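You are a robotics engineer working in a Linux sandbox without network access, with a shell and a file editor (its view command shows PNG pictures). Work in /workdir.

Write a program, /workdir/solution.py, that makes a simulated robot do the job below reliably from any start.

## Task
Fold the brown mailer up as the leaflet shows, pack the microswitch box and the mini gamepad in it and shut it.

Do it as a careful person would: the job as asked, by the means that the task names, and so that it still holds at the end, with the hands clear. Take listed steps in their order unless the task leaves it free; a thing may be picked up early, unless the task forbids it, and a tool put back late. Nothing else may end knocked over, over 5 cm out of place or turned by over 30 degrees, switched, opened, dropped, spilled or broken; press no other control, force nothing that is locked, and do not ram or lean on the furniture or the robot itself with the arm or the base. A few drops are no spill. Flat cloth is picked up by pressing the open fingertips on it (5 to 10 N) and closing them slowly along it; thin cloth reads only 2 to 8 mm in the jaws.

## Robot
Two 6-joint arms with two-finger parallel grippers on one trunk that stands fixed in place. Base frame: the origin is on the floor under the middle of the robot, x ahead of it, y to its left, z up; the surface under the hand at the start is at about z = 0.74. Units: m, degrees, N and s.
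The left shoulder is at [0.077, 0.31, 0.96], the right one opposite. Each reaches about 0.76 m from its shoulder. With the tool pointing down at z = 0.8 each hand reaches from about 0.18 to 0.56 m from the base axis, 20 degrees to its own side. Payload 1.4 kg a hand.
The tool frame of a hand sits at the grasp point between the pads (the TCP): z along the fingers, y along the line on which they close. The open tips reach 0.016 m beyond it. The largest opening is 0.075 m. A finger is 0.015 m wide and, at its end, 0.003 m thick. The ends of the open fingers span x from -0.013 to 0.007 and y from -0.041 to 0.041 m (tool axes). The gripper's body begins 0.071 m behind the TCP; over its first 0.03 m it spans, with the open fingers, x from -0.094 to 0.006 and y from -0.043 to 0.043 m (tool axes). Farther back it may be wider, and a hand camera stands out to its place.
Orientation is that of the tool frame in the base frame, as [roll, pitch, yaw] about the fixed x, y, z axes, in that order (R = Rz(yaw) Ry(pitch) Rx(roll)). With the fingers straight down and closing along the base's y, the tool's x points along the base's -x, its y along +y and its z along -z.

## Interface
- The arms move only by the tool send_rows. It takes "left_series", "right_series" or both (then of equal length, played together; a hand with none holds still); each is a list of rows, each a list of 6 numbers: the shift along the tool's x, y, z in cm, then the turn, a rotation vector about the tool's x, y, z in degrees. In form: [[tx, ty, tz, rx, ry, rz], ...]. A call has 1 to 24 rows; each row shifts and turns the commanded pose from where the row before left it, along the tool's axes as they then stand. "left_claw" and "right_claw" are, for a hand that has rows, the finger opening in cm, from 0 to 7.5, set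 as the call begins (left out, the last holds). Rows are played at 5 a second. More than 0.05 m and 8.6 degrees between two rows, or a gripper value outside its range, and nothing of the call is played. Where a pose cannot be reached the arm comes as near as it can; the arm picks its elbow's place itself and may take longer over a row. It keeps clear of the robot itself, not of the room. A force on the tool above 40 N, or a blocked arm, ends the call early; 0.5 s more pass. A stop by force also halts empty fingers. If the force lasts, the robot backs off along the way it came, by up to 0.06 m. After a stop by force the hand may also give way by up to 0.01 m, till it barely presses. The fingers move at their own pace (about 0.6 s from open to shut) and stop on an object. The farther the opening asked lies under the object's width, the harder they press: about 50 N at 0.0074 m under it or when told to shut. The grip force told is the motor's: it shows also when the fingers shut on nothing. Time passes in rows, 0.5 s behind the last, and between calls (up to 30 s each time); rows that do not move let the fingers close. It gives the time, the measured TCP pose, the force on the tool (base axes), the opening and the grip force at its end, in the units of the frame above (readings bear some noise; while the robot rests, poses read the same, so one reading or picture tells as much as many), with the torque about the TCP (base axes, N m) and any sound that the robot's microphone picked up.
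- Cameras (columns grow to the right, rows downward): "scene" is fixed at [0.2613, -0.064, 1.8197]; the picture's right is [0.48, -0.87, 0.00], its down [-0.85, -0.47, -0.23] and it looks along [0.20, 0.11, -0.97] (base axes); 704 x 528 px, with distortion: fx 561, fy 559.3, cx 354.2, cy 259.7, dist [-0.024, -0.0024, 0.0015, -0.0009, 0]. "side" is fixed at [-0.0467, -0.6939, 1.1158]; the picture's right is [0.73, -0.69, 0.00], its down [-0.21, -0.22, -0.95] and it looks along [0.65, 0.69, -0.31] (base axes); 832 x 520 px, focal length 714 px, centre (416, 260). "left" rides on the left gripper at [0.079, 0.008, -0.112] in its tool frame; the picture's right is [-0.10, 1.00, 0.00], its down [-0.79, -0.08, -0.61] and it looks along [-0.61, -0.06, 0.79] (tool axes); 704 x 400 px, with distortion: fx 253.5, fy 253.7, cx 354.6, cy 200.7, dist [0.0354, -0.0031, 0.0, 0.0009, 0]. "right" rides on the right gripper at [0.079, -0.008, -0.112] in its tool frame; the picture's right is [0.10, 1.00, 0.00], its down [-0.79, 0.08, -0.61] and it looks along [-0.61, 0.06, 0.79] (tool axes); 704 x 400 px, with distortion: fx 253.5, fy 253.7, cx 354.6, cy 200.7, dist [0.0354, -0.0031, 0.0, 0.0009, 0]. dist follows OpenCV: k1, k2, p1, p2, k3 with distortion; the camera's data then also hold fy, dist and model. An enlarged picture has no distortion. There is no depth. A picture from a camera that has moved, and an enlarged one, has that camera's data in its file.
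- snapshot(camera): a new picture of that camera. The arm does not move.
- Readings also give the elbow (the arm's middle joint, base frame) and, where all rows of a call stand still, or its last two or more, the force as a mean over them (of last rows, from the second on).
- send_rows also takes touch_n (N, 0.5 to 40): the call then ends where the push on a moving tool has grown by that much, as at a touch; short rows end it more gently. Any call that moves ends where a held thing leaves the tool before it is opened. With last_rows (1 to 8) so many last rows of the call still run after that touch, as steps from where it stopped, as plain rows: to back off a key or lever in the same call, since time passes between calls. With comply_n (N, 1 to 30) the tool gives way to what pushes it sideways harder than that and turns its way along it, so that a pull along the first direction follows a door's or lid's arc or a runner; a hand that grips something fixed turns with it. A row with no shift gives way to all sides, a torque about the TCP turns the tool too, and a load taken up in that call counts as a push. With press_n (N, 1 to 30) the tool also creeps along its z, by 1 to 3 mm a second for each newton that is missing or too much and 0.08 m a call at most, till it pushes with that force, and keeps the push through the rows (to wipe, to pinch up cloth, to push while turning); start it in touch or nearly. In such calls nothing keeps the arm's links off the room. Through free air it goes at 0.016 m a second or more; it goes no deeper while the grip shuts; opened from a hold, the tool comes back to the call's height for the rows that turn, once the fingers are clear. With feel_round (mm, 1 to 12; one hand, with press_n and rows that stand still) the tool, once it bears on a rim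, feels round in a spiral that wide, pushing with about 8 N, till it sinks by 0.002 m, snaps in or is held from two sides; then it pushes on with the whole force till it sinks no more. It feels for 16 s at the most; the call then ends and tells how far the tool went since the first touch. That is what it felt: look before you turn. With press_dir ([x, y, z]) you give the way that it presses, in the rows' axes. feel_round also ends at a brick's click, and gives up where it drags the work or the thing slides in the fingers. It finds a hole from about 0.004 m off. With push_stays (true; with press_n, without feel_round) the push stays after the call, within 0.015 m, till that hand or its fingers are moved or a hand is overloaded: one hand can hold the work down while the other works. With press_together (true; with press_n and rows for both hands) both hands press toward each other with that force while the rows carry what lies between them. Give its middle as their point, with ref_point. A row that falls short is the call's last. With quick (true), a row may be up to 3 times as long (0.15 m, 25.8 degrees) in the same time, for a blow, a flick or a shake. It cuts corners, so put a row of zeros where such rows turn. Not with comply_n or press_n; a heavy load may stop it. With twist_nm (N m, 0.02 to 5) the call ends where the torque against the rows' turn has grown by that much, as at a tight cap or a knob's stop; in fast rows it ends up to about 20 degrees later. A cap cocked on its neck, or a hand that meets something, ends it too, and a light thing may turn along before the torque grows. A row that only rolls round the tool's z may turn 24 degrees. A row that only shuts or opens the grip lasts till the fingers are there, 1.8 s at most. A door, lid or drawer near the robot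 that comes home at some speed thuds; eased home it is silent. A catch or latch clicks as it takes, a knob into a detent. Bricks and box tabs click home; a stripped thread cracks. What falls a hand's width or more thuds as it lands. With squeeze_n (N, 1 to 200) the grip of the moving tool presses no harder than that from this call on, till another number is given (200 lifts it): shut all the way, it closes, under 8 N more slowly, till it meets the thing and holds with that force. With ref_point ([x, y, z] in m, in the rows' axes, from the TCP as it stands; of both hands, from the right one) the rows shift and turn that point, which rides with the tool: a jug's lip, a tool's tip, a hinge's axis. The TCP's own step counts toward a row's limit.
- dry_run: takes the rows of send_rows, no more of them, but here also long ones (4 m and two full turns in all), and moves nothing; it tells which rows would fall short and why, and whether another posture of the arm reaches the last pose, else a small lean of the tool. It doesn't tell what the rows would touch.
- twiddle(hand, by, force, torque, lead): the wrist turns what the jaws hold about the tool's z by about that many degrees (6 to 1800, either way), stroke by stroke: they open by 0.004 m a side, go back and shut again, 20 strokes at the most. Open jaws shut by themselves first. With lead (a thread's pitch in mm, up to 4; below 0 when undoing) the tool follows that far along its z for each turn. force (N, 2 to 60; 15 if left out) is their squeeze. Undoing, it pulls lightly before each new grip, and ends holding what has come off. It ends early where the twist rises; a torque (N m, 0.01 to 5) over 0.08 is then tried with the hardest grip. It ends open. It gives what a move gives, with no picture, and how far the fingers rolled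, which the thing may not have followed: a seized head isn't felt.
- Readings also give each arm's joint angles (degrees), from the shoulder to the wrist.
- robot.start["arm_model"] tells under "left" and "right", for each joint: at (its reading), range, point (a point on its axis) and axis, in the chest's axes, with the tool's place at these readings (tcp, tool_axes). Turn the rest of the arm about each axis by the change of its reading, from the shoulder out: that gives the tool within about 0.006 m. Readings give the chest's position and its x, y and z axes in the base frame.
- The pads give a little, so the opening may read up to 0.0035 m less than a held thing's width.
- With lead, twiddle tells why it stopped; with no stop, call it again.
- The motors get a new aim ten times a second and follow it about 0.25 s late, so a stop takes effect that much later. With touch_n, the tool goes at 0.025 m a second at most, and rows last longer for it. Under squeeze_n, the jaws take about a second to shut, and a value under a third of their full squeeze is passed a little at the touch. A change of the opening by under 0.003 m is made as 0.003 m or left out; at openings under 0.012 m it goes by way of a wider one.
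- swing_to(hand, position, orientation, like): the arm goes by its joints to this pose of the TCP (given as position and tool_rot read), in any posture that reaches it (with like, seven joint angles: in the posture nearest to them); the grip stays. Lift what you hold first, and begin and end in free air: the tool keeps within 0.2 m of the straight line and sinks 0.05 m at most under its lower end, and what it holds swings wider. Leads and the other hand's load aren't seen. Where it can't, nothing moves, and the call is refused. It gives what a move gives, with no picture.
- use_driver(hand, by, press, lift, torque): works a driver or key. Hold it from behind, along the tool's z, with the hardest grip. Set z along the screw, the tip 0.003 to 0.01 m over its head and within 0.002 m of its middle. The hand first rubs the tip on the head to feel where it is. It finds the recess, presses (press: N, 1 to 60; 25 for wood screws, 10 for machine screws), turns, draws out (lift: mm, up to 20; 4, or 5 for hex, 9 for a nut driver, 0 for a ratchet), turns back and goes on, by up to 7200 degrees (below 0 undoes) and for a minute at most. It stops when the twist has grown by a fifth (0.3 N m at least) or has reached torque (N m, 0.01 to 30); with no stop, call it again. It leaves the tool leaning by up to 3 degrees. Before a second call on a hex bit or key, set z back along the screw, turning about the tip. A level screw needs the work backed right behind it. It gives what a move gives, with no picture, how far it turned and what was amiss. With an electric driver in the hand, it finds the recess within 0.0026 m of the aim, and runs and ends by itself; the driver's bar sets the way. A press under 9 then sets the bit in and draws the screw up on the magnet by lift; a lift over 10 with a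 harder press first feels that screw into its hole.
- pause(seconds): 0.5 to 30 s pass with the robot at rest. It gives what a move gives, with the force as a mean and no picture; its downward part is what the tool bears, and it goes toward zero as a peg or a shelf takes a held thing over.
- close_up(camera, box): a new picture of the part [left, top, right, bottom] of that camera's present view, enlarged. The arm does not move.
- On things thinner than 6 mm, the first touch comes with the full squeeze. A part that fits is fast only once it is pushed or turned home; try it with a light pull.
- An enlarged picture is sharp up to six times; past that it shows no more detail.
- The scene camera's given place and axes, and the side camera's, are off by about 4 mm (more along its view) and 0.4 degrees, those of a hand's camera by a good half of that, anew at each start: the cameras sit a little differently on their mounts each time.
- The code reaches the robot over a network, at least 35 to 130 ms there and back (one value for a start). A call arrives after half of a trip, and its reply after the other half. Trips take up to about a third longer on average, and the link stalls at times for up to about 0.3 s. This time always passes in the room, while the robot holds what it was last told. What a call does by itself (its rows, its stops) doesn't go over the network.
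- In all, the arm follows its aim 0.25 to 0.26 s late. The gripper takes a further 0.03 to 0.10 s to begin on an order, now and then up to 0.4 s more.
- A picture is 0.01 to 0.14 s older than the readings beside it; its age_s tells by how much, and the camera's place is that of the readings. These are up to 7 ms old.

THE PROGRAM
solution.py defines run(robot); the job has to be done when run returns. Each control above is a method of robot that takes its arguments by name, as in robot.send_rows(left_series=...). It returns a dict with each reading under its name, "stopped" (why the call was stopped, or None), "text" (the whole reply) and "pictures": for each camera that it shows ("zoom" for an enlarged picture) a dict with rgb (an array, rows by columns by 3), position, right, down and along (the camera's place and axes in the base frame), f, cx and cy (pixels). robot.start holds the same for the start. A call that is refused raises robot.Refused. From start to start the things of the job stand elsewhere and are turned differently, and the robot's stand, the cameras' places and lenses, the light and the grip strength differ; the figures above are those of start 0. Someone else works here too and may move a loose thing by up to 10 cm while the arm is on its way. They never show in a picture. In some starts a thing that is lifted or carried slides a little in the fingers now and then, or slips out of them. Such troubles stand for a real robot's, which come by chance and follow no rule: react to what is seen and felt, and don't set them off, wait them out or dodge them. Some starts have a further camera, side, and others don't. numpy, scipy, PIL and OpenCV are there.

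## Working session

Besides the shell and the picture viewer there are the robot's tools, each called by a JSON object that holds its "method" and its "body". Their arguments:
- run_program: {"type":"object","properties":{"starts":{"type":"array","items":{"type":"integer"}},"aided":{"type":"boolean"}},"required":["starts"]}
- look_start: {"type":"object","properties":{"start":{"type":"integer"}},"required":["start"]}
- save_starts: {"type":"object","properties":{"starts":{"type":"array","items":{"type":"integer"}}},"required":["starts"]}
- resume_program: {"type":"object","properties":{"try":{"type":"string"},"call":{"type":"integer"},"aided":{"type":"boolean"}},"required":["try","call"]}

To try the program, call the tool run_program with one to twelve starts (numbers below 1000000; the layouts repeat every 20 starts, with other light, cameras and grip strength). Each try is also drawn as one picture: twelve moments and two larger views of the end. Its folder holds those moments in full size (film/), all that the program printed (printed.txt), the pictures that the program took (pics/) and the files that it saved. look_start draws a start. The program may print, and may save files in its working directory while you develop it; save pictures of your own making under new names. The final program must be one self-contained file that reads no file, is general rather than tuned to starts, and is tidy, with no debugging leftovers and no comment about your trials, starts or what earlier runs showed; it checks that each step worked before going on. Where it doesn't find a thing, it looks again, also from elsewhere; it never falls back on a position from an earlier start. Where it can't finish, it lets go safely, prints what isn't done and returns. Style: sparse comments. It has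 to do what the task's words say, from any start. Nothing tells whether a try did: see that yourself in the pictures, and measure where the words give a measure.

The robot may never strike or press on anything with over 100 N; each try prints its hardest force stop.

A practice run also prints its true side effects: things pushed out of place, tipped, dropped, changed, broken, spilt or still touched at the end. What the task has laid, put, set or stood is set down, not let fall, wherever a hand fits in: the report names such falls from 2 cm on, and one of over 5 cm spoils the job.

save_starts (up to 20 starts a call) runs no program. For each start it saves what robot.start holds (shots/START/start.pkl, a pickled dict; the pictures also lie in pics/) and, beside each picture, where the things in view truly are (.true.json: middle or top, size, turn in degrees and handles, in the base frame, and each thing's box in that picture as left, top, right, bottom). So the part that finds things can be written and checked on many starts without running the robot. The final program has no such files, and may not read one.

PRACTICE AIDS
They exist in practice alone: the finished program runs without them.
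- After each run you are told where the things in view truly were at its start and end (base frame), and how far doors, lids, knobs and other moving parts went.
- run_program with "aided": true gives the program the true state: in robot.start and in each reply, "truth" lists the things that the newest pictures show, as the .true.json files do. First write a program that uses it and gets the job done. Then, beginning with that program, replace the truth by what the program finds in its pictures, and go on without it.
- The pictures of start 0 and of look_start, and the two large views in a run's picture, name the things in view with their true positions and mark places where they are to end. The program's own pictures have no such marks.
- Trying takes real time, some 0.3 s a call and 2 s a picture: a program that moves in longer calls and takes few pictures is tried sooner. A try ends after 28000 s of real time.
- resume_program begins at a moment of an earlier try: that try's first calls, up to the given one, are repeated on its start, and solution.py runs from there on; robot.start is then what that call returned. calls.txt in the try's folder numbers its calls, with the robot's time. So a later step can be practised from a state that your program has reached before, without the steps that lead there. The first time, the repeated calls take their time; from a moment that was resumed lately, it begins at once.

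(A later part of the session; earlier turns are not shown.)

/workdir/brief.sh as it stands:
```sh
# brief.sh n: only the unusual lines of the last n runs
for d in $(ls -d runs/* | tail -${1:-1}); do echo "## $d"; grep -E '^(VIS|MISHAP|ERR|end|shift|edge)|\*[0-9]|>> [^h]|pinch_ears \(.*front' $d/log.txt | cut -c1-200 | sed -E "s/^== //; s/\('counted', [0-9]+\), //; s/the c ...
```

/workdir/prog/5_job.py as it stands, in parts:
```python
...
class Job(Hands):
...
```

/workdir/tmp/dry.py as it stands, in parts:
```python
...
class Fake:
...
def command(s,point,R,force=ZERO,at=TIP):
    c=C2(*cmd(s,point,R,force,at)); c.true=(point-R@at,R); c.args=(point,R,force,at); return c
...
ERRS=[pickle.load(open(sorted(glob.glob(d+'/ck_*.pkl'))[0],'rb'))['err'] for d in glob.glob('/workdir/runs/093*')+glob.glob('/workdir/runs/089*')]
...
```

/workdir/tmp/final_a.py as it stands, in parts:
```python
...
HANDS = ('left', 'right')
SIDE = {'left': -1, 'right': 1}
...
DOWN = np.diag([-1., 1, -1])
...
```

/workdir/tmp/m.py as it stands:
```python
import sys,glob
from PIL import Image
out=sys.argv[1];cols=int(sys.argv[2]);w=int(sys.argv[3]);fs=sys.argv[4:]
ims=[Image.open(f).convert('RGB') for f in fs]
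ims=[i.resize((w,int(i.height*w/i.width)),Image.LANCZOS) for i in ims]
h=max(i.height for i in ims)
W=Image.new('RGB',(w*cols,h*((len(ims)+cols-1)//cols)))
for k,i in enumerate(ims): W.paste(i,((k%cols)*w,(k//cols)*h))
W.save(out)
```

{"method": "run_program", "body": {"starts": [67,68,124,125,131,138,139], "aided": true}}

```text
start 67: the program ran to its end; ended at 1303 s after 858 calls; force stops 0; side effects: mailer left back ear is still touched; mailer left side is still touched; picture: runs/101_start67/film.png
truly, at the start (base frame, m): brown mailer middle [0.412, -0.028, 0.741], turned -83.0 degrees; microswitch box middle [0.514, -0.332, 0.748], turned -22.0 degrees; brown mailer inside top [0.416, -0.027, 0.743], turned -83.0 degrees; mini gamepad middle [0.439, 0.347, 0.748], turned -146.0 degrees; brown mailer left front ear middle [0.32, 0.069, 0.741], turned to -0.0 degrees (shut 90.0, open 0.0); brown mailer left inner wall middle [0.389, 0.154, 0.741], turned to -0.0 degrees (shut 90.0, open 0.0); brown mailer left wall top middle [0.393, 0.122, 0.741], turned to -0.0 degrees (shut 90.0, open 0.0); brown mailer left outer wall middle [0.397, 0.089, 0.741], turned to -0.0 degrees (shut 90.0, open 0.0); brown mailer left back ear middle [0.477, 0.089, 0.741], turned to 0.0 degrees (shut 90.0, open 0.0); brown mailer front wall middle [0.332, -0.038, 0.741], turned to 0.0 degrees (shut 90.0, open 0.0); brown mailer back wall middle [0.493, -0.017, 0.741], turned to -0.0 degrees (shut 90.0, open 0.0); brown mailer left lid wing middle [0.559, 0.091, 0.741], turned to 0.0 degrees (shut 90.0, open 0.0); brown mailer right front ear middle [0.347, -0.144, 0.741], turned to -0.0 degrees (shut 90.0, open 0.0); brown mailer lid middle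 [0.572, -0.007, 0.741], turned to -0.0 degrees (shut 90.0, open 0.0); brown mailer right outer wall middle [0.428, -0.145, 0.741], turned to -0.0 degrees (shut 90.0, open 0.0); brown mailer right back ear middle [0.505, -0.124, 0.741], turned to 0.0 degrees (shut 90.0, open 0.0)
truly, at the end (base frame, m): brown mailer middle [0.447, 0.022, 0.741], turned -49.0 degrees; microswitch box middle [0.514, -0.332, 0.748], turned -22.0 degrees; brown mailer inside top [0.45, 0.025, 0.743], turned -49.0 degrees; mini gamepad middle [0.439, 0.347, 0.748], turned -146.0 degrees; brown mailer left outer wall middle [0.37, 0.112, 0.741], turned to 0.0 degrees (shut 90.0, open 0.0); brown mailer left back ear middle [0.412, 0.11, 0.771], turned to 77.8 degrees (shut 90.0, open 0.0); brown mailer left front ear middle [0.342, 0.062, 0.774], turned to 49.9 degrees (shut 90.0, open 0.0); brown mailer left wall top middle [0.349, 0.136, 0.742], turned to 0.2 degrees (shut 90.0, open 0.0); brown mailer left inner wall middle [0.328, 0.161, 0.742], turned to 0.3 degrees (shut 90.0, open 0.0); brown mailer left lid wing middle [0.427, 0.134, 0.85], turned to 0.1 degrees (shut 90.0, open 0.0); brown mailer back wall middle [0.488, 0.057, 0.771], turned to 87.0 degrees (shut 90.0, open 0.0); brown mailer front wall middle [0.395, -0.023, 0.765], turned to 53.9 degrees (shut 90.0, open 0.0); brown mailer lid middle [0.491, 0.059, 0.85], turned to -0.4 degrees (shut 90.0, open 0.0); brown mailer right front ear middle [0.47, -0.084, 0.776], turned to 62.2 degrees (shut 90.0, open 0.0); brown mailer right back ear middle [0.527, -0.023, 0.771], turned to 87.5 degrees (shut 90.0, open 0.0); brown mailer tuck flap middle [0.494, 0.062, 0.926], turned to -0.0 degrees (shut 90.0, open 0.0)
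truly, parts that move: brown mailer left front ear turns from 90 (shut) to 0 (open) degrees: -0 at the start, -0 to 171 on the way, 49.9 at the end; brown mailer left inner wall turns from 90 (shut) to 0 (open) degrees: -0 at the start, -0 to 1.3 on the way, 0.3 at the end; brown mailer left wall top turns from 90 (shut) to 0 (open) degrees: -0 at the start, -0 to 1.2 on the way, 0.2 at the end; brown mailer left outer wall turns from 90 (shut) to 0 (open) degrees: -0 at the start, -0.8 to 19.3 on the way, 0 at the end; brown mailer left back ear turns from 90 (shut) to 0 (open) degrees: 0 at the start, -0.5 to 172 on the way, 77.8 at the end; brown mailer front wall turns from 90 (shut) to 0 (open) degrees: 0 at the start, -4.7 to 94.2 on the way, 53.9 at the end; brown mailer back wall turns from 90 (shut) to 0 (open) degrees: -0 at the start, -0 to 139.5 on the way, 87 at the end; brown mailer left lid wing turns from 90 (shut) to 0 (open) degrees: 0 at the start, 0 to 0.3 on the way, 0.1 at the end

start 68: the program ran to its end; ended at 896 s after 641 calls; force stops 0; side effects: none; picture: runs/101_start68/film.png
truly, at the start (base frame, m): brown mailer middle [0.342, 0.053, 0.741], turned -73.0 degrees; microswitch box middle [0.442, -0.288, 0.748], turned 59.0 degrees; brown mailer inside top [0.346, 0.055, 0.743], turned -73.0 degrees; mini gamepad middle [0.441, 0.358, 0.748], turned -87.0 degrees; brown mailer right front ear middle [0.298, -0.073, 0.741], turned to -0.0 degrees (shut 90.0, open 0.0); brown mailer right wall top middle [0.386, -0.091, 0.741], turned to -0.0 degrees (shut 90.0, open 0.0); brown mailer right outer wall middle [0.377, -0.06, 0.741], turned to -0.0 degrees (shut 90.0, open 0.0); brown mailer right inner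 wall middle [0.396, -0.122, 0.741], turned to -0.0 degrees (shut 90.0, open 0.0); brown mailer front wall middle [0.265, 0.03, 0.741], turned to 0.0 degrees (shut 90.0, open 0.0); brown mailer left inner wall middle [0.289, 0.228, 0.741], turned to -0.0 degrees (shut 90.0, open 0.0); brown mailer right back ear middle [0.45, -0.026, 0.741], turned to 0.0 degrees (shut 90.0, open 0.0); brown mailer left wall top middle [0.299, 0.198, 0.741], turned to -0.0 degrees (shut 90.0, open 0.0); brown mailer left outer wall middle [0.308, 0.166, 0.741], turned to -0.0 degrees (shut 90.0, open 0.0); brown mailer left back ear middle [0.387, 0.179, 0.741], turned to 0.0 degrees (shut 90.0, open 0.0); brown mailer left front ear middle [0.235, 0.133, 0.741], turned to -0.0 degrees (shut 90.0, open 0.0); brown mailer back wall middle [0.42, 0.077, 0.741], turned to -0.0 degrees (shut 90.0, open 0.0)
truly, at the end (base frame, m): brown mailer middle [0.396, -0.002, 0.741], turned -88.0 degrees; microswitch box middle [0.392, -0.009, 0.751], turned 93.0 degrees; brown mailer inside top [0.4, -0.002, 0.743], turned -88.0 degrees; mini gamepad middle [0.395, 0.0, 0.768], turned 92.0 degrees; brown mailer left wall top middle [0.393, 0.083, 0.801], turned to 88.5 degrees (shut 90.0, open 0.0); brown mailer right wall top middle [0.398, -0.087, 0.801], turned to 89.7 degrees (shut 90.0, open 0.0); brown mailer right front ear middle [0.369, -0.088, 0.77], turned to 89.4 degrees (shut 90.0, open 0.0); brown mailer left front ear middle [0.364, 0.082, 0.77], turned to 89.4 degrees (shut 90.0, open 0.0); brown mailer left outer wall middle [0.393, 0.087, 0.771], turned to 89.5 degrees (shut 90.0, open 0.0); brown mailer right outer wall middle [0.398, -0.09, 0.771], turned to 89.5 degrees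 (shut 90.0, open 0.0); brown mailer left inner wall middle [0.393, 0.08, 0.772], turned to 90.8 degrees (shut 90.0, open 0.0); brown mailer right inner wall middle [0.398, -0.083, 0.772], turned to 89.6 degrees (shut 90.0, open 0.0); brown mailer right lid wing middle [0.399, -0.078, 0.777], turned to 92.0 degrees (shut 90.0, open 0.0); brown mailer left lid wing middle [0.395, 0.074, 0.777], turned to 93.8 degrees (shut 90.0, open 0.0); brown mailer left back ear middle [0.422, 0.084, 0.769], turned to 89.5 degrees (shut 90.0, open 0.0); brown mailer right back ear middle [0.426, -0.086, 0.769], turned to 89.5 degrees (shut 90.0, open 0.0)
truly, parts that move: brown mailer right front ear turns from 90 (shut) to 0 (open) degrees: -0 at the start, -0 to 170.3 on the way, 89.4 at the end; brown mailer right wall top turns from 90 (shut) to 0 (open) degrees: -0 at the start, -0 to 99 on the way, 89.7 at the end; brown mailer right outer wall turns from 90 (shut) to 0 (open) degrees: -0 at the start, -0.4 to 90.5 on the way, 89.5 at the end; brown mailer right inner wall turns from 90 (shut) to 0 (open) degrees: -0 at the start, -0 to 110.5 on the way, 89.6 at the end; brown mailer front wall turns from 90 (shut) to 0 (open) degrees: 0 at the start, -1.6 to 91.3 on the way, 89.2 at the end; brown mailer left inner wall turns from 90 (shut) to 0 (open) degrees: -0 at the start, -0 to 111.1 on the way, 90.8 at the end; brown mailer right back ear turns from 90 (shut) to 0 (open) degrees: 0 at the start, -4.6 to 171.9 on the way, 89.5 at the end; brown mailer left wall top turns from 90 (shut) to 0 (open) degrees: -0 at the start, -0 to 98.6 on the way, 88.5 at the end

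start 124: the program ran to its end; ended at 836 s after 585 calls; force stops 0; side effects: none; picture: runs/101_start124/film.png
truly, at the start (base frame, m): brown mailer middle [0.33, -0.089, 0.741], turned -63.0 degrees; microswitch box middle [0.398, -0.352, 0.748], turned 110.0 degrees; brown mailer inside top [0.333, -0.087, 0.743], turned -63.0 degrees; mini gamepad middle [0.413, 0.273, 0.748], turned 14.0 degrees; brown mailer left back ear middle [0.351, 0.043, 0.741], turned to 0.0 degrees (shut 90.0, open 0.0); brown mailer left wall top middle [0.26, 0.045, 0.741], turned to -0.0 degrees (shut 90.0, open 0.0); brown mailer left inner wall middle [0.245, 0.073, 0.741], turned to -0.0 degrees (shut 90.0, open 0.0); brown mailer left outer wall middle [0.275, 0.015, 0.741], turned to -0.0 degrees (shut 90.0, open 0.0); brown mailer left lid wing middle [0.427, 0.072, 0.741], turned to 0.0 degrees (shut 90.0, open 0.0); brown mailer front wall middle [0.258, -0.126, 0.741], turned to 0.0 degrees (shut 90.0, open 0.0); brown mailer right front ear middle [0.308, -0.221, 0.741], turned to -0.0 degrees (shut 90.0, open 0.0); brown mailer right outer wall middle [0.384, -0.194, 0.741], turned to -0.0 degrees (shut 90.0, open 0.0); brown mailer back wall middle [0.402, -0.052, 0.741], turned to -0.0 degrees (shut 90.0, open 0.0); brown mailer left front ear middle [0.209, -0.031, 0.741], turned to -0.0 degrees (shut 90.0, open 0.0); brown mailer right wall top middle [0.399, -0.223, 0.741], turned to -0.0 degrees (shut 90.0, open 0.0); brown mailer lid middle [0.472, -0.015, 0.741], turned to -0.0 degrees (shut 90.0, open 0.0)
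truly, at the end (base frame, m): brown mailer middle [0.399, -0.003, 0.741], turned -85.0 degrees; microswitch box middle [0.397, -0.008, 0.751], turned -85.0 degrees; brown mailer inside top [0.403, -0.002, 0.743], turned -85.0 degrees; mini gamepad middle [0.398, -0.002, 0.768], turned -84.0 degrees; brown mailer left wall top middle [0.392, 0.082, 0.801], turned to 89.9 degrees (shut 90.0, open 0.0); brown mailer right wall top middle [0.407, -0.087, 0.801], turned to 88.9 degrees (shut 90.0, open 0.0); yellow t-shirt middle [0.549, 0.467, 0.772], its own corners (two of the hem, then the upper outer ends) [[0.545, 0.546, 0.741], [0.553, 0.474, 0.741], [0.451, 0.418, 0.741], [0.626, 0.522, 0.741]], the middle of its top edge [0.527, 0.383, 0.745], 20% lying open; brown mailer right front ear middle [0.377, -0.09, 0.77], turned to 89.4 degrees (shut 90.0, open 0.0); brown mailer left front ear middle [0.362, 0.08, 0.77], turned to 89.4 degrees (shut 90.0, open 0.0); brown mailer left outer wall middle [0.391, 0.086, 0.771], turned to 89.5 degrees (shut 90.0, open 0.0); brown mailer right outer wall middle [0.407, -0.091, 0.771], turned to 89.5 degrees (shut 90.0, open 0.0); brown mailer right inner wall middle [0.406, -0.084, 0.772], turned to 90.4 degrees (shut 90.0, open 0.0); brown mailer left inner wall middle [0.392, 0.079, 0.772], turned to 89.4 degrees (shut 90.0, open 0.0); brown mailer right lid wing middle [0.407, -0.078, 0.777], turned to 92.6 degrees (shut 90.0, open 0.0); brown mailer left lid wing middle [0.394, 0.073, 0.777], turned to 93.2 degrees (shut 90.0, open 0.0); brown mailer left back ear middle [0.42, 0.085, 0.769], turned to 89.5 degrees (shut 90.0, open 0.0)
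truly, parts that move: brown mailer left back ear turns from 90 (shut) to 0 (open) degrees: 0 at the start, 0 to 172 on the way, 89.5 at the end; brown mailer left wall top turns from 90 (shut) to 0 (open) degrees: -0 at the start, -0 to 99.1 on the way, 89.9 at the end; brown mailer left inner wall turns from 90 (shut) to 0 (open) degrees: -0 at the start, -0 to 109.4 on the way, 89.4 at the end; brown mailer left outer wall turns from 90 (shut) to 0 (open) degrees: -0 at the start, -0.2 to 90.5 on the way, 89.5 at the end; brown mailer left lid wing turns from 90 (shut) to 0 (open) degrees: 0 at the start, -0.4 to 170.3 on the way, 93.2 at the end; brown mailer front wall turns from 90 (shut) to 0 (open) degrees: 0 at the start, -2 to 91.4 on the way, 89.2 at the end; brown mailer right front ear turns from 90 (shut) to 0 (open) degrees: -0 at the start, -0 to 166.5 on the way, 89.4 at the end; brown mailer right outer wall turns from 90 (shut) to 0 (open) degrees: -0 at the start, -0 to 90.5 on the way, 89.5 at the end

start 125: the program ran to its end; ended at 2731 s after 1802 calls; force stops 0; side effects: mailer front is still touched; picture: runs/101_start125/film.png
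truly, at the start (base frame, m): brown mailer middle [0.362, 0.068, 0.741], turned -77.0 degrees; microswitch box middle [0.41, -0.213, 0.748], turned -164.0 degrees; brown mailer inside top [0.366, 0.069, 0.743], turned -77.0 degrees; mini gamepad middle [0.527, 0.427, 0.748], turned 86.0 degrees; brown mailer right front ear middle [0.308, -0.054, 0.741], turned to -0.0 degrees (shut 90.0, open 0.0); brown mailer right wall top middle [0.395, -0.079, 0.741], turned to -0.0 degrees (shut 90.0, open 0.0); brown mailer right outer wall middle [0.388, -0.047, 0.741], turned to -0.0 degrees (shut 90.0, open 0.0); brown mailer right inner wall middle [0.402, -0.11, 0.741], turned to -0.0 degrees (shut 90.0, open 0.0); brown mailer front wall middle [0.283, 0.051, 0.741], turned to 0.0 degrees (shut 90.0, open 0.0); brown mailer right back ear middle [0.463, -0.019, 0.741], turned to 0.0 degrees (shut 90.0, open 0.0); brown mailer back wall middle [0.441, 0.086, 0.741], turned to -0.0 degrees (shut 90.0, open 0.0); brown mailer right lid wing middle [0.54, 0.007, 0.741], turned to 0.0 degrees (shut 90.0, open 0.0); brown mailer left front ear middle [0.261, 0.156, 0.741], turned to -0.0 degrees (shut 90.0, open 0.0); brown mailer lid middle [0.518, 0.103, 0.741], turned to -0.0 degrees (shut 90.0, open 0.0); brown mailer left outer wall middle [0.336, 0.183, 0.741], turned to -0.0 degrees (shut 90.0, open 0.0); brown mailer left back ear middle [0.416, 0.19, 0.741], turned to 0.0 degrees (shut 90.0, open 0.0)
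truly, at the end (base frame, m): brown mailer middle [0.431, 0.042, 0.741], turned -50.0 degrees; microswitch box middle [0.41, -0.332, 0.748], turned -165.0 degrees; brown mailer inside top [0.434, 0.044, 0.743], turned -50.0 degrees; mini gamepad middle [0.527, 0.427, 0.748], turned 86.0 degrees; brown mailer right front ear middle [0.464, -0.044, 0.77], turned to 85.6 degrees (shut 90.0, open 0.0); brown mailer front wall middle [0.391, 0.008, 0.771], turned to 89.6 degrees (shut 90.0, open 0.0); brown mailer right back ear middle [0.513, -0.003, 0.773], turned to 85.7 degrees (shut 90.0, open 0.0); brown mailer right outer wall middle [0.506, -0.048, 0.747], turned to 11.3 degrees (shut 90.0, open 0.0); brown mailer right wall top middle [0.527, -0.073, 0.754], turned to -0.1 degrees (shut 90.0, open 0.0); brown mailer back wall middle [0.474, 0.078, 0.771], turned to 80.4 degrees (shut 90.0, open 0.0); brown mailer left lid wing middle [0.421, 0.162, 0.849], turned to -0.4 degrees (shut 90.0, open 0.0); brown mailer right lid wing middle [0.547, 0.011, 0.849], turned to 0.0 degrees (shut 90.0, open 0.0); brown mailer lid middle [0.484, 0.086, 0.849], turned to 0.3 degrees (shut 90.0, open 0.0); brown mailer right inner wall middle [0.547, -0.097, 0.76], turned to -0.0 degrees (shut 90.0, open 0.0); brown mailer left front ear middle [0.34, 0.096, 0.77], turned to 48.8 degrees (shut 90.0, open 0.0); brown mailer left back ear middle [0.401, 0.129, 0.773], turned to 86.7 degrees (shut 90.0, open 0.0)
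truly, parts that move: brown mailer right front ear turns from 90 (shut) to 0 (open) degrees: -0 at the start, -0 to 168.2 on the way, 85.6 at the end; brown mailer right wall top turns from 90 (shut) to 0 (open) degrees: -0 at the start, -0.1 to 5.3 on the way, -0.1 at the end; brown mailer right outer wall turns from 90 (shut) to 0 (open) degrees: -0 at the start, -0.4 to 35.8 on the way, 11.3 at the end; brown mailer right inner wall turns from 90 (shut) to 0 (open) degrees: -0 at the start, -0 to 4.7 on the way, -0 at the end; brown mailer front wall turns from 90 (shut) to 0 (open) degrees: 0 at the start, -2.5 to 92.7 on the way, 89.6 at the end; brown mailer right back ear turns from 90 (shut) to 0 (open) degrees: 0 at the start, -4.5 to 167.3 on the way, 85.7 at the end; brown mailer back wall turns from 90 (shut) to 0 (open) degrees: -0 at the start, -0 to 139 on the way, 80.4 at the end; brown mailer right lid wing turns from 90 (shut) to 0 (open) degrees: 0 at the start, 0 to 0.1 on the way, 0 at the end

start 131: the program ran to its end; ended at 775 s after 558 calls; force stops 1, the hardest at 40 N; side effects: mailer front is still touched; picture: runs/101_start131/film.png
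truly, at the start (base frame, m): brown mailer middle [0.324, 0.063, 0.741], turned -123.0 degrees; microswitch box middle [0.38, -0.229, 0.748], turned -105.0 degrees; brown mailer inside top [0.327, 0.06, 0.743], turned -123.0 degrees; mini gamepad middle [0.423, 0.424, 0.748], turned 11.0 degrees; brown mailer right outer wall middle [0.26, -0.037, 0.741], turned to -0.0 degrees (shut 90.0, open 0.0); brown mailer right wall top middle [0.242, -0.064, 0.741], turned to -0.0 degrees (shut 90.0, open 0.0); brown mailer right back ear middle [0.333, -0.071, 0.741], turned to 0.0 degrees (shut 90.0, open 0.0); brown mailer right inner wall middle [0.225, -0.091, 0.741], turned to -0.0 degrees (shut 90.0, open 0.0); brown mailer right front ear middle [0.199, 0.015, 0.741], turned to -0.0 degrees (shut 90.0, open 0.0); brown mailer back wall middle [0.392, 0.019, 0.741], turned to -0.0 degrees (shut 90.0, open 0.0); brown mailer right lid wing middle [0.406, -0.107, 0.741], turned to 0.0 degrees (shut 90.0, open 0.0); brown mailer left front ear middle [0.314, 0.196, 0.741], turned to -0.0 degrees (shut 90.0, open 0.0); brown mailer front wall middle [0.256, 0.106, 0.741], turned to 0.0 degrees (shut 90.0, open 0.0); brown mailer left wall top middle [0.405, 0.19, 0.741], turned to -0.0 degrees (shut 90.0, open 0.0); brown mailer left inner wall middle [0.422, 0.217, 0.741], turned to -0.0 degrees (shut 90.0, open 0.0); brown mailer left outer wall middle [0.387, 0.162, 0.741], turned to -0.0 degrees (shut 90.0, open 0.0)
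truly, at the end (base frame, m): brown mailer middle [0.422, -0.01, 0.741], turned -72.0 degrees; microswitch box middle [0.377, -0.329, 0.748], turned -105.0 degrees; brown mailer inside top [0.426, -0.009, 0.743], turned -72.0 degrees; mini gamepad middle [0.423, 0.424, 0.748], turned 11.0 degrees; brown mailer right front ear middle [0.422, -0.102, 0.77], turned to 84.3 degrees (shut 90.0, open 0.0); brown mailer front wall middle [0.373, -0.026, 0.771], turned to 89.5 degrees (shut 90.0, open 0.0); brown mailer right outer wall middle [0.457, -0.116, 0.76], turned to 39.8 degrees (shut 90.0, open 0.0); brown mailer right inner wall middle [0.459, -0.121, 0.807], turned to 68.1 degrees (shut 90.0, open 0.0); brown mailer right wall top middle [0.465, -0.138, 0.782], turned to 24.8 degrees (shut 90.0, open 0.0); brown mailer right back ear middle [0.487, -0.081, 0.775], turned to 83.7 degrees (shut 90.0, open 0.0); brown mailer back wall middle [0.48, 0.009, 0.77], turned to 71.8 degrees (shut 90.0, open 0.0); brown mailer left inner wall middle [0.375, 0.131, 0.786], turned to 57.2 degrees (shut 90.0, open 0.0); brown mailer left front ear middle [0.364, 0.068, 0.77], turned to 71.6 degrees (shut 90.0, open 0.0); brown mailer right lid wing middle [0.535, -0.077, 0.845], turned to 0.1 degrees (shut 90.0, open 0.0); brown mailer lid middle [0.504, 0.017, 0.845], turned to -0.5 degrees (shut 90.0, open 0.0); brown mailer left lid wing middle [0.473, 0.11, 0.845], turned to -1.1 degrees (shut 90.0, open 0.0)
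truly, parts that move: brown mailer right outer wall turns from 90 (shut) to 0 (open) degrees: -0 at the start, -0 to 91 on the way, 39.8 at the end; brown mailer right wall top turns from 90 (shut) to 0 (open) degrees: -0 at the start, -0 to 48.2 on the way, 24.8 at the end; brown mailer right back ear turns from 90 (shut) to 0 (open) degrees: 0 at the start, -4 to 164.4 on the way, 83.7 at the end; brown mailer right inner wall turns from 90 (shut) to 0 (open) degrees: -0 at the start, -1 to 116 on the way, 68.1 at the end; brown mailer right front ear turns from 90 (shut) to 0 (open) degrees: -0 at the start, -1.4 to 102.3 on the way, 84.3 at the end; brown mailer back wall turns from 90 (shut) to 0 (open) degrees: -0 at the start, -0 to 138.1 on the way, 71.8 at the end; brown mailer right lid wing turns from 90 (shut) to 0 (open) degrees: 0 at the start, 0 to 0.1 on the way, 0.1 at the end; brown mailer left front ear turns from 90 (shut) to 0 (open) degrees: -0 at the start, -0 to 167.9 on the way, 71.6 at the end

start 138: the program ran to its end; ended at 803 s after 536 calls; force stops 0; side effects: mini gamepad was let fall 5 cm into its place; picture: runs/101_start138/film.png
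truly, at the start (base frame, m): brown mailer middle [0.428, -0.063, 0.741], turned -104.0 degrees; microswitch box middle [0.416, -0.368, 0.748], turned -135.0 degrees; brown mailer inside top [0.432, -0.063, 0.743], turned -104.0 degrees; mini gamepad middle [0.524, 0.317, 0.748], turned -168.0 degrees; brown mailer left front ear middle [0.377, 0.061, 0.741], turned to -0.0 degrees (shut 90.0, open 0.0); brown mailer right front ear middle [0.325, -0.148, 0.741], turned to -0.0 degrees (shut 90.0, open 0.0); brown mailer right outer wall middle [0.399, -0.177, 0.741], turned to -0.0 degrees (shut 90.0, open 0.0); brown mailer left wall top middle [0.464, 0.084, 0.741], turned to -0.0 degrees (shut 90.0, open 0.0); brown mailer left outer wall middle [0.456, 0.052, 0.741], turned to -0.0 degrees (shut 90.0, open 0.0); brown mailer right wall top middle [0.391, -0.209, 0.741], turned to -0.0 degrees (shut 90.0, open 0.0); brown mailer front wall middle [0.35, -0.043, 0.741], turned to 0.0 degrees (shut 90.0, open 0.0); brown mailer left inner wall middle [0.472, 0.115, 0.741], turned to -0.0 degrees (shut 90.0, open 0.0); brown mailer right inner wall middle [0.384, -0.24, 0.741], turned to -0.0 degrees (shut 90.0, open 0.0); brown mailer right back ear middle [0.479, -0.186, 0.741], turned to 0.0 degrees (shut 90.0, open 0.0); brown mailer left back ear middle [0.531, 0.023, 0.741], turned to 0.0 degrees (shut 90.0, open 0.0); brown mailer back wall middle [0.507, -0.082, 0.741], turned to -0.0 degrees (shut 90.0, open 0.0)
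truly, at the end (base frame, m): brown mailer middle [0.393, -0.003, 0.741], turned -84.0 degrees; microswitch box middle [0.391, -0.007, 0.751], turned -85.0 degrees; brown mailer inside top [0.397, -0.003, 0.743], turned -84.0 degrees; mini gamepad middle [0.388, -0.005, 0.768], turned 97.0 degrees; brown mailer right wall top middle [0.402, -0.088, 0.801], turned to 90.2 degrees (shut 90.0, open 0.0); brown mailer left wall top middle [0.385, 0.082, 0.801], turned to 89.8 degrees (shut 90.0, open 0.0); brown mailer right front ear middle [0.373, -0.091, 0.77], turned to 89.4 degrees (shut 90.0, open 0.0); brown mailer right outer wall middle [0.402, -0.091, 0.771], turned to 89.5 degrees (shut 90.0, open 0.0); brown mailer left outer wall middle [0.384, 0.085, 0.771], turned to 89.5 degrees (shut 90.0, open 0.0); brown mailer left front ear middle [0.355, 0.079, 0.77], turned to 89.4 degrees (shut 90.0, open 0.0); brown mailer right inner wall middle [0.401, -0.084, 0.772], turned to 89.1 degrees (shut 90.0, open 0.0); brown mailer left inner wall middle [0.385, 0.078, 0.772], turned to 89.5 degrees (shut 90.0, open 0.0); brown mailer right lid wing middle [0.402, -0.078, 0.777], turned to 94.2 degrees (shut 90.0, open 0.0); brown mailer left lid wing middle [0.387, 0.072, 0.777], turned to 94.3 degrees (shut 90.0, open 0.0); brown mailer left back ear middle [0.413, 0.085, 0.769], turned to 89.5 degrees (shut 90.0, open 0.0); brown mailer right back ear middle [0.43, -0.085, 0.769], turned to 89.5 degrees (shut 90.0, open 0.0)
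truly, parts that move: brown mailer left front ear turns from 90 (shut) to 0 (open) degrees: -0 at the start, -0 to 171.2 on the way, 89.4 at the end; brown mailer right front ear turns from 90 (shut) to 0 (open) degrees: -0 at the start, -0 to 170.9 on the way, 89.4 at the end; brown mailer right outer wall turns from 90 (shut) to 0 (open) degrees: -0 at the start, -0.5 to 90.5 on the way, 89.5 at the end; brown mailer left wall top turns from 90 (shut) to 0 (open) degrees: -0 at the start, -0 to 99.3 on the way, 89.8 at the end; brown mailer left outer wall turns from 90 (shut) to 0 (open) degrees: -0 at the start, -0.6 to 90.5 on the way, 89.5 at the end; brown mailer right wall top turns from 90 (shut) to 0 (open) degrees: -0 at the start, -0 to 99.1 on the way, 90.2 at the end; brown mailer front wall turns from 90 (shut) to 0 (open) degrees: 0 at the start, -2 to 92.7 on the way, 89.2 at the end; brown mailer left inner wall turns from 90 (shut) to 0 (open) degrees: -0 at the start, -0 to 108.3 on the way, 89.5 at the end

start 139: the program ran to its end; ended at 694 s after 520 calls; force stops 0; side effects: switch box was dropped, not set down; microswitch box was let fall 17 cm into its place; picture: runs/101_start139/film.png
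truly, at the start (base frame, m): brown mailer middle [0.344, -0.003, 0.741], turned -59.0 degrees; microswitch box middle [0.31, -0.268, 0.748], turned -176.0 degrees; brown mailer inside top [0.348, -0.001, 0.743], turned -59.0 degrees; mini gamepad middle [0.364, 0.342, 0.748], turned 11.0 degrees; brown mailer right front ear middle [0.333, -0.136, 0.741], turned to -0.0 degrees (shut 90.0, open 0.0); brown mailer left outer wall middle [0.283, 0.098, 0.741], turned to -0.0 degrees (shut 90.0, open 0.0); brown mailer left back ear middle [0.356, 0.13, 0.741], turned to 0.0 degrees (shut 90.0, open 0.0); brown mailer left wall top middle [0.266, 0.126, 0.741], turned to -0.0 degrees (shut 90.0, open 0.0); brown mailer front wall middle [0.275, -0.045, 0.741], turned to 0.0 degrees (shut 90.0, open 0.0); brown mailer left inner wall middle [0.249, 0.153, 0.741], turned to -0.0 degrees (shut 90.0, open 0.0); brown mailer right outer wall middle [0.406, -0.104, 0.741], turned to -0.0 degrees (shut 90.0, open 0.0); brown mailer right wall top middle [0.423, -0.132, 0.741], turned to -0.0 degrees (shut 90.0, open 0.0); brown mailer left front ear middle [0.22, 0.047, 0.741], turned to -0.0 degrees (shut 90.0, open 0.0); brown mailer left lid wing middle [0.43, 0.165, 0.741], turned to 0.0 degrees (shut 90.0, open 0.0); brown mailer right inner wall middle [0.44, -0.159, 0.741], turned to -0.0 degrees (shut 90.0, open 0.0); brown mailer back wall middle [0.414, 0.039, 0.741], turned to -0.0 degrees (shut 90.0, open 0.0)
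truly, at the end (base frame, m): brown mailer middle [0.398, 0.002, 0.741], turned -118.0 degrees; microswitch box middle [0.248, -0.062, 0.748], turned -89.0 degrees; brown mailer inside top [0.402, 0.0, 0.743], turned -118.0 degrees; mini gamepad middle [0.364, 0.342, 0.748], turned 11.0 degrees; brown mailer right lid wing middle [0.399, -0.11, 0.851], turned to 0.1 degrees (shut 90.0, open 0.0); brown mailer right wall top middle [0.358, -0.073, 0.8], turned to 90.6 degrees (shut 90.0, open 0.0); brown mailer right outer wall middle [0.357, -0.076, 0.771], turned to 89.5 degrees (shut 90.0, open 0.0); brown mailer left front ear middle [0.413, 0.091, 0.769], turned to 89.4 degrees (shut 90.0, open 0.0); brown mailer right inner wall middle [0.36, -0.07, 0.772], turned to 88.7 degrees (shut 90.0, open 0.0); brown mailer left wall top middle [0.438, 0.077, 0.8], turned to 90.9 degrees (shut 90.0, open 0.0); brown mailer right front ear middle [0.333, -0.06, 0.769], turned to 89.4 degrees (shut 90.0, open 0.0); brown mailer left outer wall middle [0.44, 0.08, 0.771], turned to 89.5 degrees (shut 90.0, open 0.0); brown mailer left inner wall middle [0.436, 0.074, 0.772], turned to 88.4 degrees (shut 90.0, open 0.0); brown mailer left lid wing middle [0.491, 0.064, 0.851], turned to 0.1 degrees (shut 90.0, open 0.0); brown mailer tuck flap middle [0.446, -0.023, 0.926], turned to 0.0 degrees (shut 90.0, open 0.0); brown mailer lid middle [0.445, -0.023, 0.85], turned to -0.2 degrees (shut 90.0, open 0.0)
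truly, parts that move: brown mailer right front ear turns from 90 (shut) to 0 (open) degrees: -0 at the start, -0 to 170.7 on the way, 89.4 at the end; brown mailer left outer wall turns from 90 (shut) to 0 (open) degrees: -0 at the start, -0.5 to 90.5 on the way, 89.5 at the end; brown mailer left back ear turns from 90 (shut) to 0 (open) degrees: 0 at the start, 0 to 172 on the way, 89.4 at the end; brown mailer left wall top turns from 90 (shut) to 0 (open) degrees: -0 at the start, -0 to 99 on the way, 90.9 at the end; brown mailer front wall turns from 90 (shut) to 0 (open) degrees: 0 at the start, -1.9 to 91.5 on the way, 90.4 at the end; brown mailer left inner wall turns from 90 (shut) to 0 (open) degrees: -0 at the start, -0 to 108.3 on the way, 88.4 at the end; brown mailer right outer wall turns from 90 (shut) to 0 (open) degrees: -0 at the start, -0.5 to 90.5 on the way, 89.5 at the end; brown mailer right wall top turns from 90 (shut) to 0 (open) degrees: -0 at the start, -0 to 98.5 on the way, 90.6 at the end
```

```bash
cd /workdir; f(){ awk '/INJECT/{f=1} f' runs/101_start$1/log.txt | grep -E '^(INJECT|VIS|MISHAP|ERR|==)|now w|>> [^h]|see .* recover' | sed -E "s/\('counted', [0-9]+\), //; s/the commanded pose is now the measured one//; s/ hand out of reach, approached as far as the arm can//; s/[()',]//g" | cut -c1-$3 | head -$2; }; echo "#67"; f 67 16 150;  echo "#125"; f 125 14 150; echo "#131"; f 131 22 150
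```

```text
#67
INJECT roll1
   now w0.0 back=75 base=5 front=54 LBE=88 LO=3 RT=2 
MISHAP the mailer slipped from the hand [roll_side 1723 roll 1332]
  see 216 recover 421 -2 -88 back=78 front=53 RO=2 q0.27 e-1 0 0 back/79 front/52 RO/9
== 223 hold_front t339 
MISHAP the left hand missed the card [pinch_ears 1278 draw_back_up 1265]
  see 239 recover 422 -3 -89 back=69 front=90 q0.25 e0 1 0 back/70 front/89
MISHAP the left hand missed the card [pinch_ears 1278 draw_back_up 1265]
  see 255 recover 423 -3 -89 back=61 front=90 q0.27 e-1 1 0 back/62 front/89
VIS! 331 pinch_ears 420 0 -87 back=91 front=73 q0.21 e-2 0 0 back/89 front/74
MISHAP the left hand missed the card [pinch_ears 1290 pinch 983]
  see 365 recover 423 2 -87 back=82 front=89 q0.26 e2 0 0 back/81 front/90
MISHAP the left hand missed the card [roll_side 1722 insist 1881]
  see 373 recover 424 2 -87 back=82 RO=11 q0.29 e3 0 0 back/81 RO/9
VIS! 449 pinch_ears 420 3 -85 back=91 front=76 q0.18 e-2 -1 0 back/89 front/77
MISHAP the left hand missed the card [pinch_ears 1290 pinch 983]
#125
INJECT roll1out
   now w0.0 back=74 base=6 front=52 LFE=86 LO=3 RO=4 
MISHAP the mailer slipped from the hand [roll_side 1723 roll 1332]
  see 269 recover 423 -7 -88 back=79 front=50 RO=9 q0.28 e1 -1 0 back/79 front/50 RO/12
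== 276 hold_front t400 
MISHAP the left hand missed the card [pinch_ears 1278 draw_back_up 1265]
  see 292 recover 437 -8 -90 back=81 front=88 q0.22 e1 1 0 back/81 front/88
MISHAP the left hand missed the card [pinch_ears 1278 draw_back_up 1265]
  see 308 recover 437 -8 -90 back=61 front=88 q0.23 e1 1 0 back/61 front/89
MISHAP the left hand missed the card [pinch_ears 1278 draw_back_up 1265]
  see 324 recover 437 -8 -90 back=61 front=89 q0.23 e1 1 0 back/61 front/89
MISHAP the left hand missed the card [roll_side 1722 insist 1881]
  see 332 recover 438 -8 -89 back=61 RO=7 q0.23 e1 1 0 back/61 RO/12
MISHAP the front and back walls could not be held upright [pinch_ears 1309]
#131
INJECT ear
   now w2.9 front=71 |419 -5 -90 
VIS! 226 fold_flap 422 -8 -89 back=48 RBE=87 q0.07 e5 -2 2 back/63 RBE/84
== 226 fold_back_ear t311 
VIS! 237 fold_flap 422 -1 -88 back=55 RFE=113 q0.10 e4 -1 2 back/70 RFE/44
== 237 fold_front_ear t328 
VIS! 247 hold_front 415 -5 -88 back=65 q0.23 e4 3 1 back/70
== 247 hold_front t342 
VIS! 258 fold_flap 412 -9 -88 back=58 LBE=87 q0.24 e3 3 1 back/61 LBE/89
== 258 fold_back_ear t362 
== 280 fold_front_ear*2 t390 
== 280 FOLD_EARS t390 
VIS! 302 pinch_ears 405 -24 -87 back=88 front=89 q0.09 e0 0 0 back/90 front/88
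== 306 pinch_ears t438 lid=-2
MISHAP the right side wall slipped off the finger [roll_side 1723 roll 1335]
VIS! 328 recover 405 -20 -83 back=87 RO=9 q0.16 e-1 0 0 back/90 RO/8
VIS! 337 roll 402 -13 -79 back=87 RO=39 q0.06 e0 1 0 back/89 RO/37
   >> the right forearm leant on something up to 7 N
   >> the right forearm leant on something up to 7 N / stopped in row 5 right hand: the force on the tool passed its limit at 40 N the readings are fr
MISHAP an arm was stopped on its way [roll_side 1724 seat 1356]
VIS! 365 recover 420 -3 -75 back=88 RO=92 q0.06 e0 -1 0 back/90 RO/51
== 365 roll_side*2 t521 
```

```bash
cd /workdir && g(){ sed -E "s/\('counted', [0-9]+\), //; s/the commanded pose is now the measured one//; s/ hand out of reach, approached as far as the arm can//; s/^ +//" | cut -c1-$1; }; echo '#67'; awk '/INJECT/{f=1} f' runs/101_start67/log.txt | g 125 | sed -n '3,30p' | grep -v back_off; echo '#131'; awk '/INJECT/{f=1} f' runs/101_start131/log.txt | g 125 | sed -n '3,9p'; tail -3 runs/101_start131/log.txt | g 200 | head -2; echo '#139'; awk '/INJECT/{f=1} f' runs/101_start139/log.txt | grep -E 'MISHAP|now w|pick|ERR|>>' | g 170 | head -9
```

```text
#67
roll l(-85 10 8)e(0 0 0)F(2 -1 -19)w0 LBE=70 LFE=64 RI=5 RO=7 RT=5
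roll r(144 -21 95)e(2 -2 -2)F(-2 -7 3)w0 back=63 base=16 LFE=68 LO=16 RO=28 RT=7 |420 4 -88
MISHAP the mailer slipped from the hand [('roll_side', 1723), ('roll', 1332)]
see 216 recover (421 -2 -88) back=78 front=53 RO=2 q0.27 e(-1 0 0) back/79 front/52 RO/9
hold_front r(40 -68 30)e(0 1 2)F(-2 0 -4)w35 RO=9
hold_front r(40 -50 34)e(0 1 0)F(-2 4 -10)w2 back=77 front=90
hold_front r(40 -51 34)e(0 1 0)F(0 1 -12)w2 
see 223 hold_front (420 -2 -88) back=77 q0.24 e(0 1 0) back/77
== 223 hold_front t339 
draw_back_up l(-87 13 79)e(1 3 0)F(-1 1 -4)w26 
draw_back_up l(-86 36 41)e(7 1 -17)F(7 10 -11)w26 back=68 LBE=65
MISHAP the left hand missed the card [('pinch_ears', 1278), ('draw_back_up', 1265)]
still_held r(41 -51 34)e(0 0 0)F(-1 -1 -13)w2 LBE=69
see 239 recover (422 -3 -89) back=69 front=90 q0.25 e(0 1 0) back/70 front/89
draw_back_up l(-87 23 84)e(0 4 -2)F(1 0 -1)w26 
draw_back_up l(-86 41 43)e(3 3 -18)F(4 7 -7)w26 back=63 LBE=66
MISHAP the left hand missed the card [('pinch_ears', 1278), ('draw_back_up', 1265)]
still_held r(40 -51 34)e(0 0 0)F(-2 1 -12)w2 LBE=81
see 255 recover (423 -3 -89) back=61 front=90 q0.27 e(-1 1 0) back/62 front/89
draw_back_up l(-87 35 87)e(-3 -1 -4)F(1 2 -3)w26 
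#131
fold_flap r(112 29 27)e(-5 0 2)F(-1 -2 -1)w0 back=80 RBE=46
fold_flap r(88 15 24)e(0 0 -1)F(-3 3 -3)w0 RBE=88
fold_flap r(64 34 35)e(1 -3 -5)F(-4 3 -2)w0 back=69 RBE=122
fold_flap r(50 62 28)e(0 1 0)F(-3 3 -1)w0 back=62 RBE=164
fold_flap r(101 19 26)e(-2 1 -2)F(-1 3 -4)w0 RBE=84
fold_flap r(161 -11 96)e(-1 -1 0)F(0 -2 2)w0 
VIS! 226 fold_flap (422 -8 -89) back=48 RBE=87 q0.07 e(5 -2 2) back/63 RBE/84
see 557 recover (421 -10 -72) back=71 LO=13 q0.17 e(1 1 0) back/72 LO/11
ERR Failed('the left side wall slipped off the finger') [('<lambda>', 1885), ('carry_out', 1764), ('roll_sides', 1728), ('bring', 1001), ('insist', 1881), ('insist', 998)]
#139
now w0.0  [('microswit', [0.248, -0.062, 0.748], 180), ('mini game', [0.364, 0.342, 0.748], 0)]
MISHAP the microswitch box is not in the hand [('pack', 1511), ('check_grip', 1935)]
MISHAP the left hand cannot reach its place [('pack', 1500), ('put_aside', 1470)]
MISHAP the left hand cannot reach its place [('pack', 1500), ('put_aside', 1470)]
MISHAP the left hand cannot reach its place [('pack', 1500), ('put_aside', 1470)]
MISHAP the left hand cannot reach its place [('pack', 1500), ('put_aside', 1470)]
MISHAP the left hand cannot reach its place [('pack', 1500), ('put_aside', 1470)]
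MISHAP the left hand cannot reach its place [('pack', 1500), ('put_aside', 1470)]
MISHAP the left hand cannot reach its place [('pack', 1500), ('put_aside', 1470)]
```

```bash
cd /workdir && python3 - <<'EOF'
import sys,glob,os
sys.argv=['x']
exec(open('/workdir/tmp/dry.py').read().split("job=Job(Fake())")[0])
job=Job(Fake())
for p in ((300, 360, 960), (380, 250, 1000), (260, 470, 1000),(380,250,950),(260,470,950),(330,220,950),(300,470,940),(400,400,930)):
    ms=[]
    for E in ERRS:
        for h in HANDS:
            job.rig.arms[h].error=E[h]; ms.append(job.rig.arms[h].command(np.array([p[0],-SIDE[h]*p[1],p[2]]),DOWN).margin)
    print(p,round(min(ms)),round(np.median(ms)))
d='/workdir/runs/101_start139/pics/'
z=sorted(glob.glob(d+'*_zoom.png'))[-1]; r=sorted(glob.glob(d+'*_right.png'))[-1]
os.system(f'python3 /workdir/tmp/m.py /workdir/tmp/a.png 2 520 {z} {r}')
EOF
```

```text
(300, 360, 960) 8 13
(380, 250, 1000) -14 -3
(260, 470, 1000) -2 4
(380, 250, 950) 6 12
(260, 470, 950) 10 15
(330, 220, 950) 9 15
(300, 470, 940) 11 16
(400, 400, 930) 7 13
```

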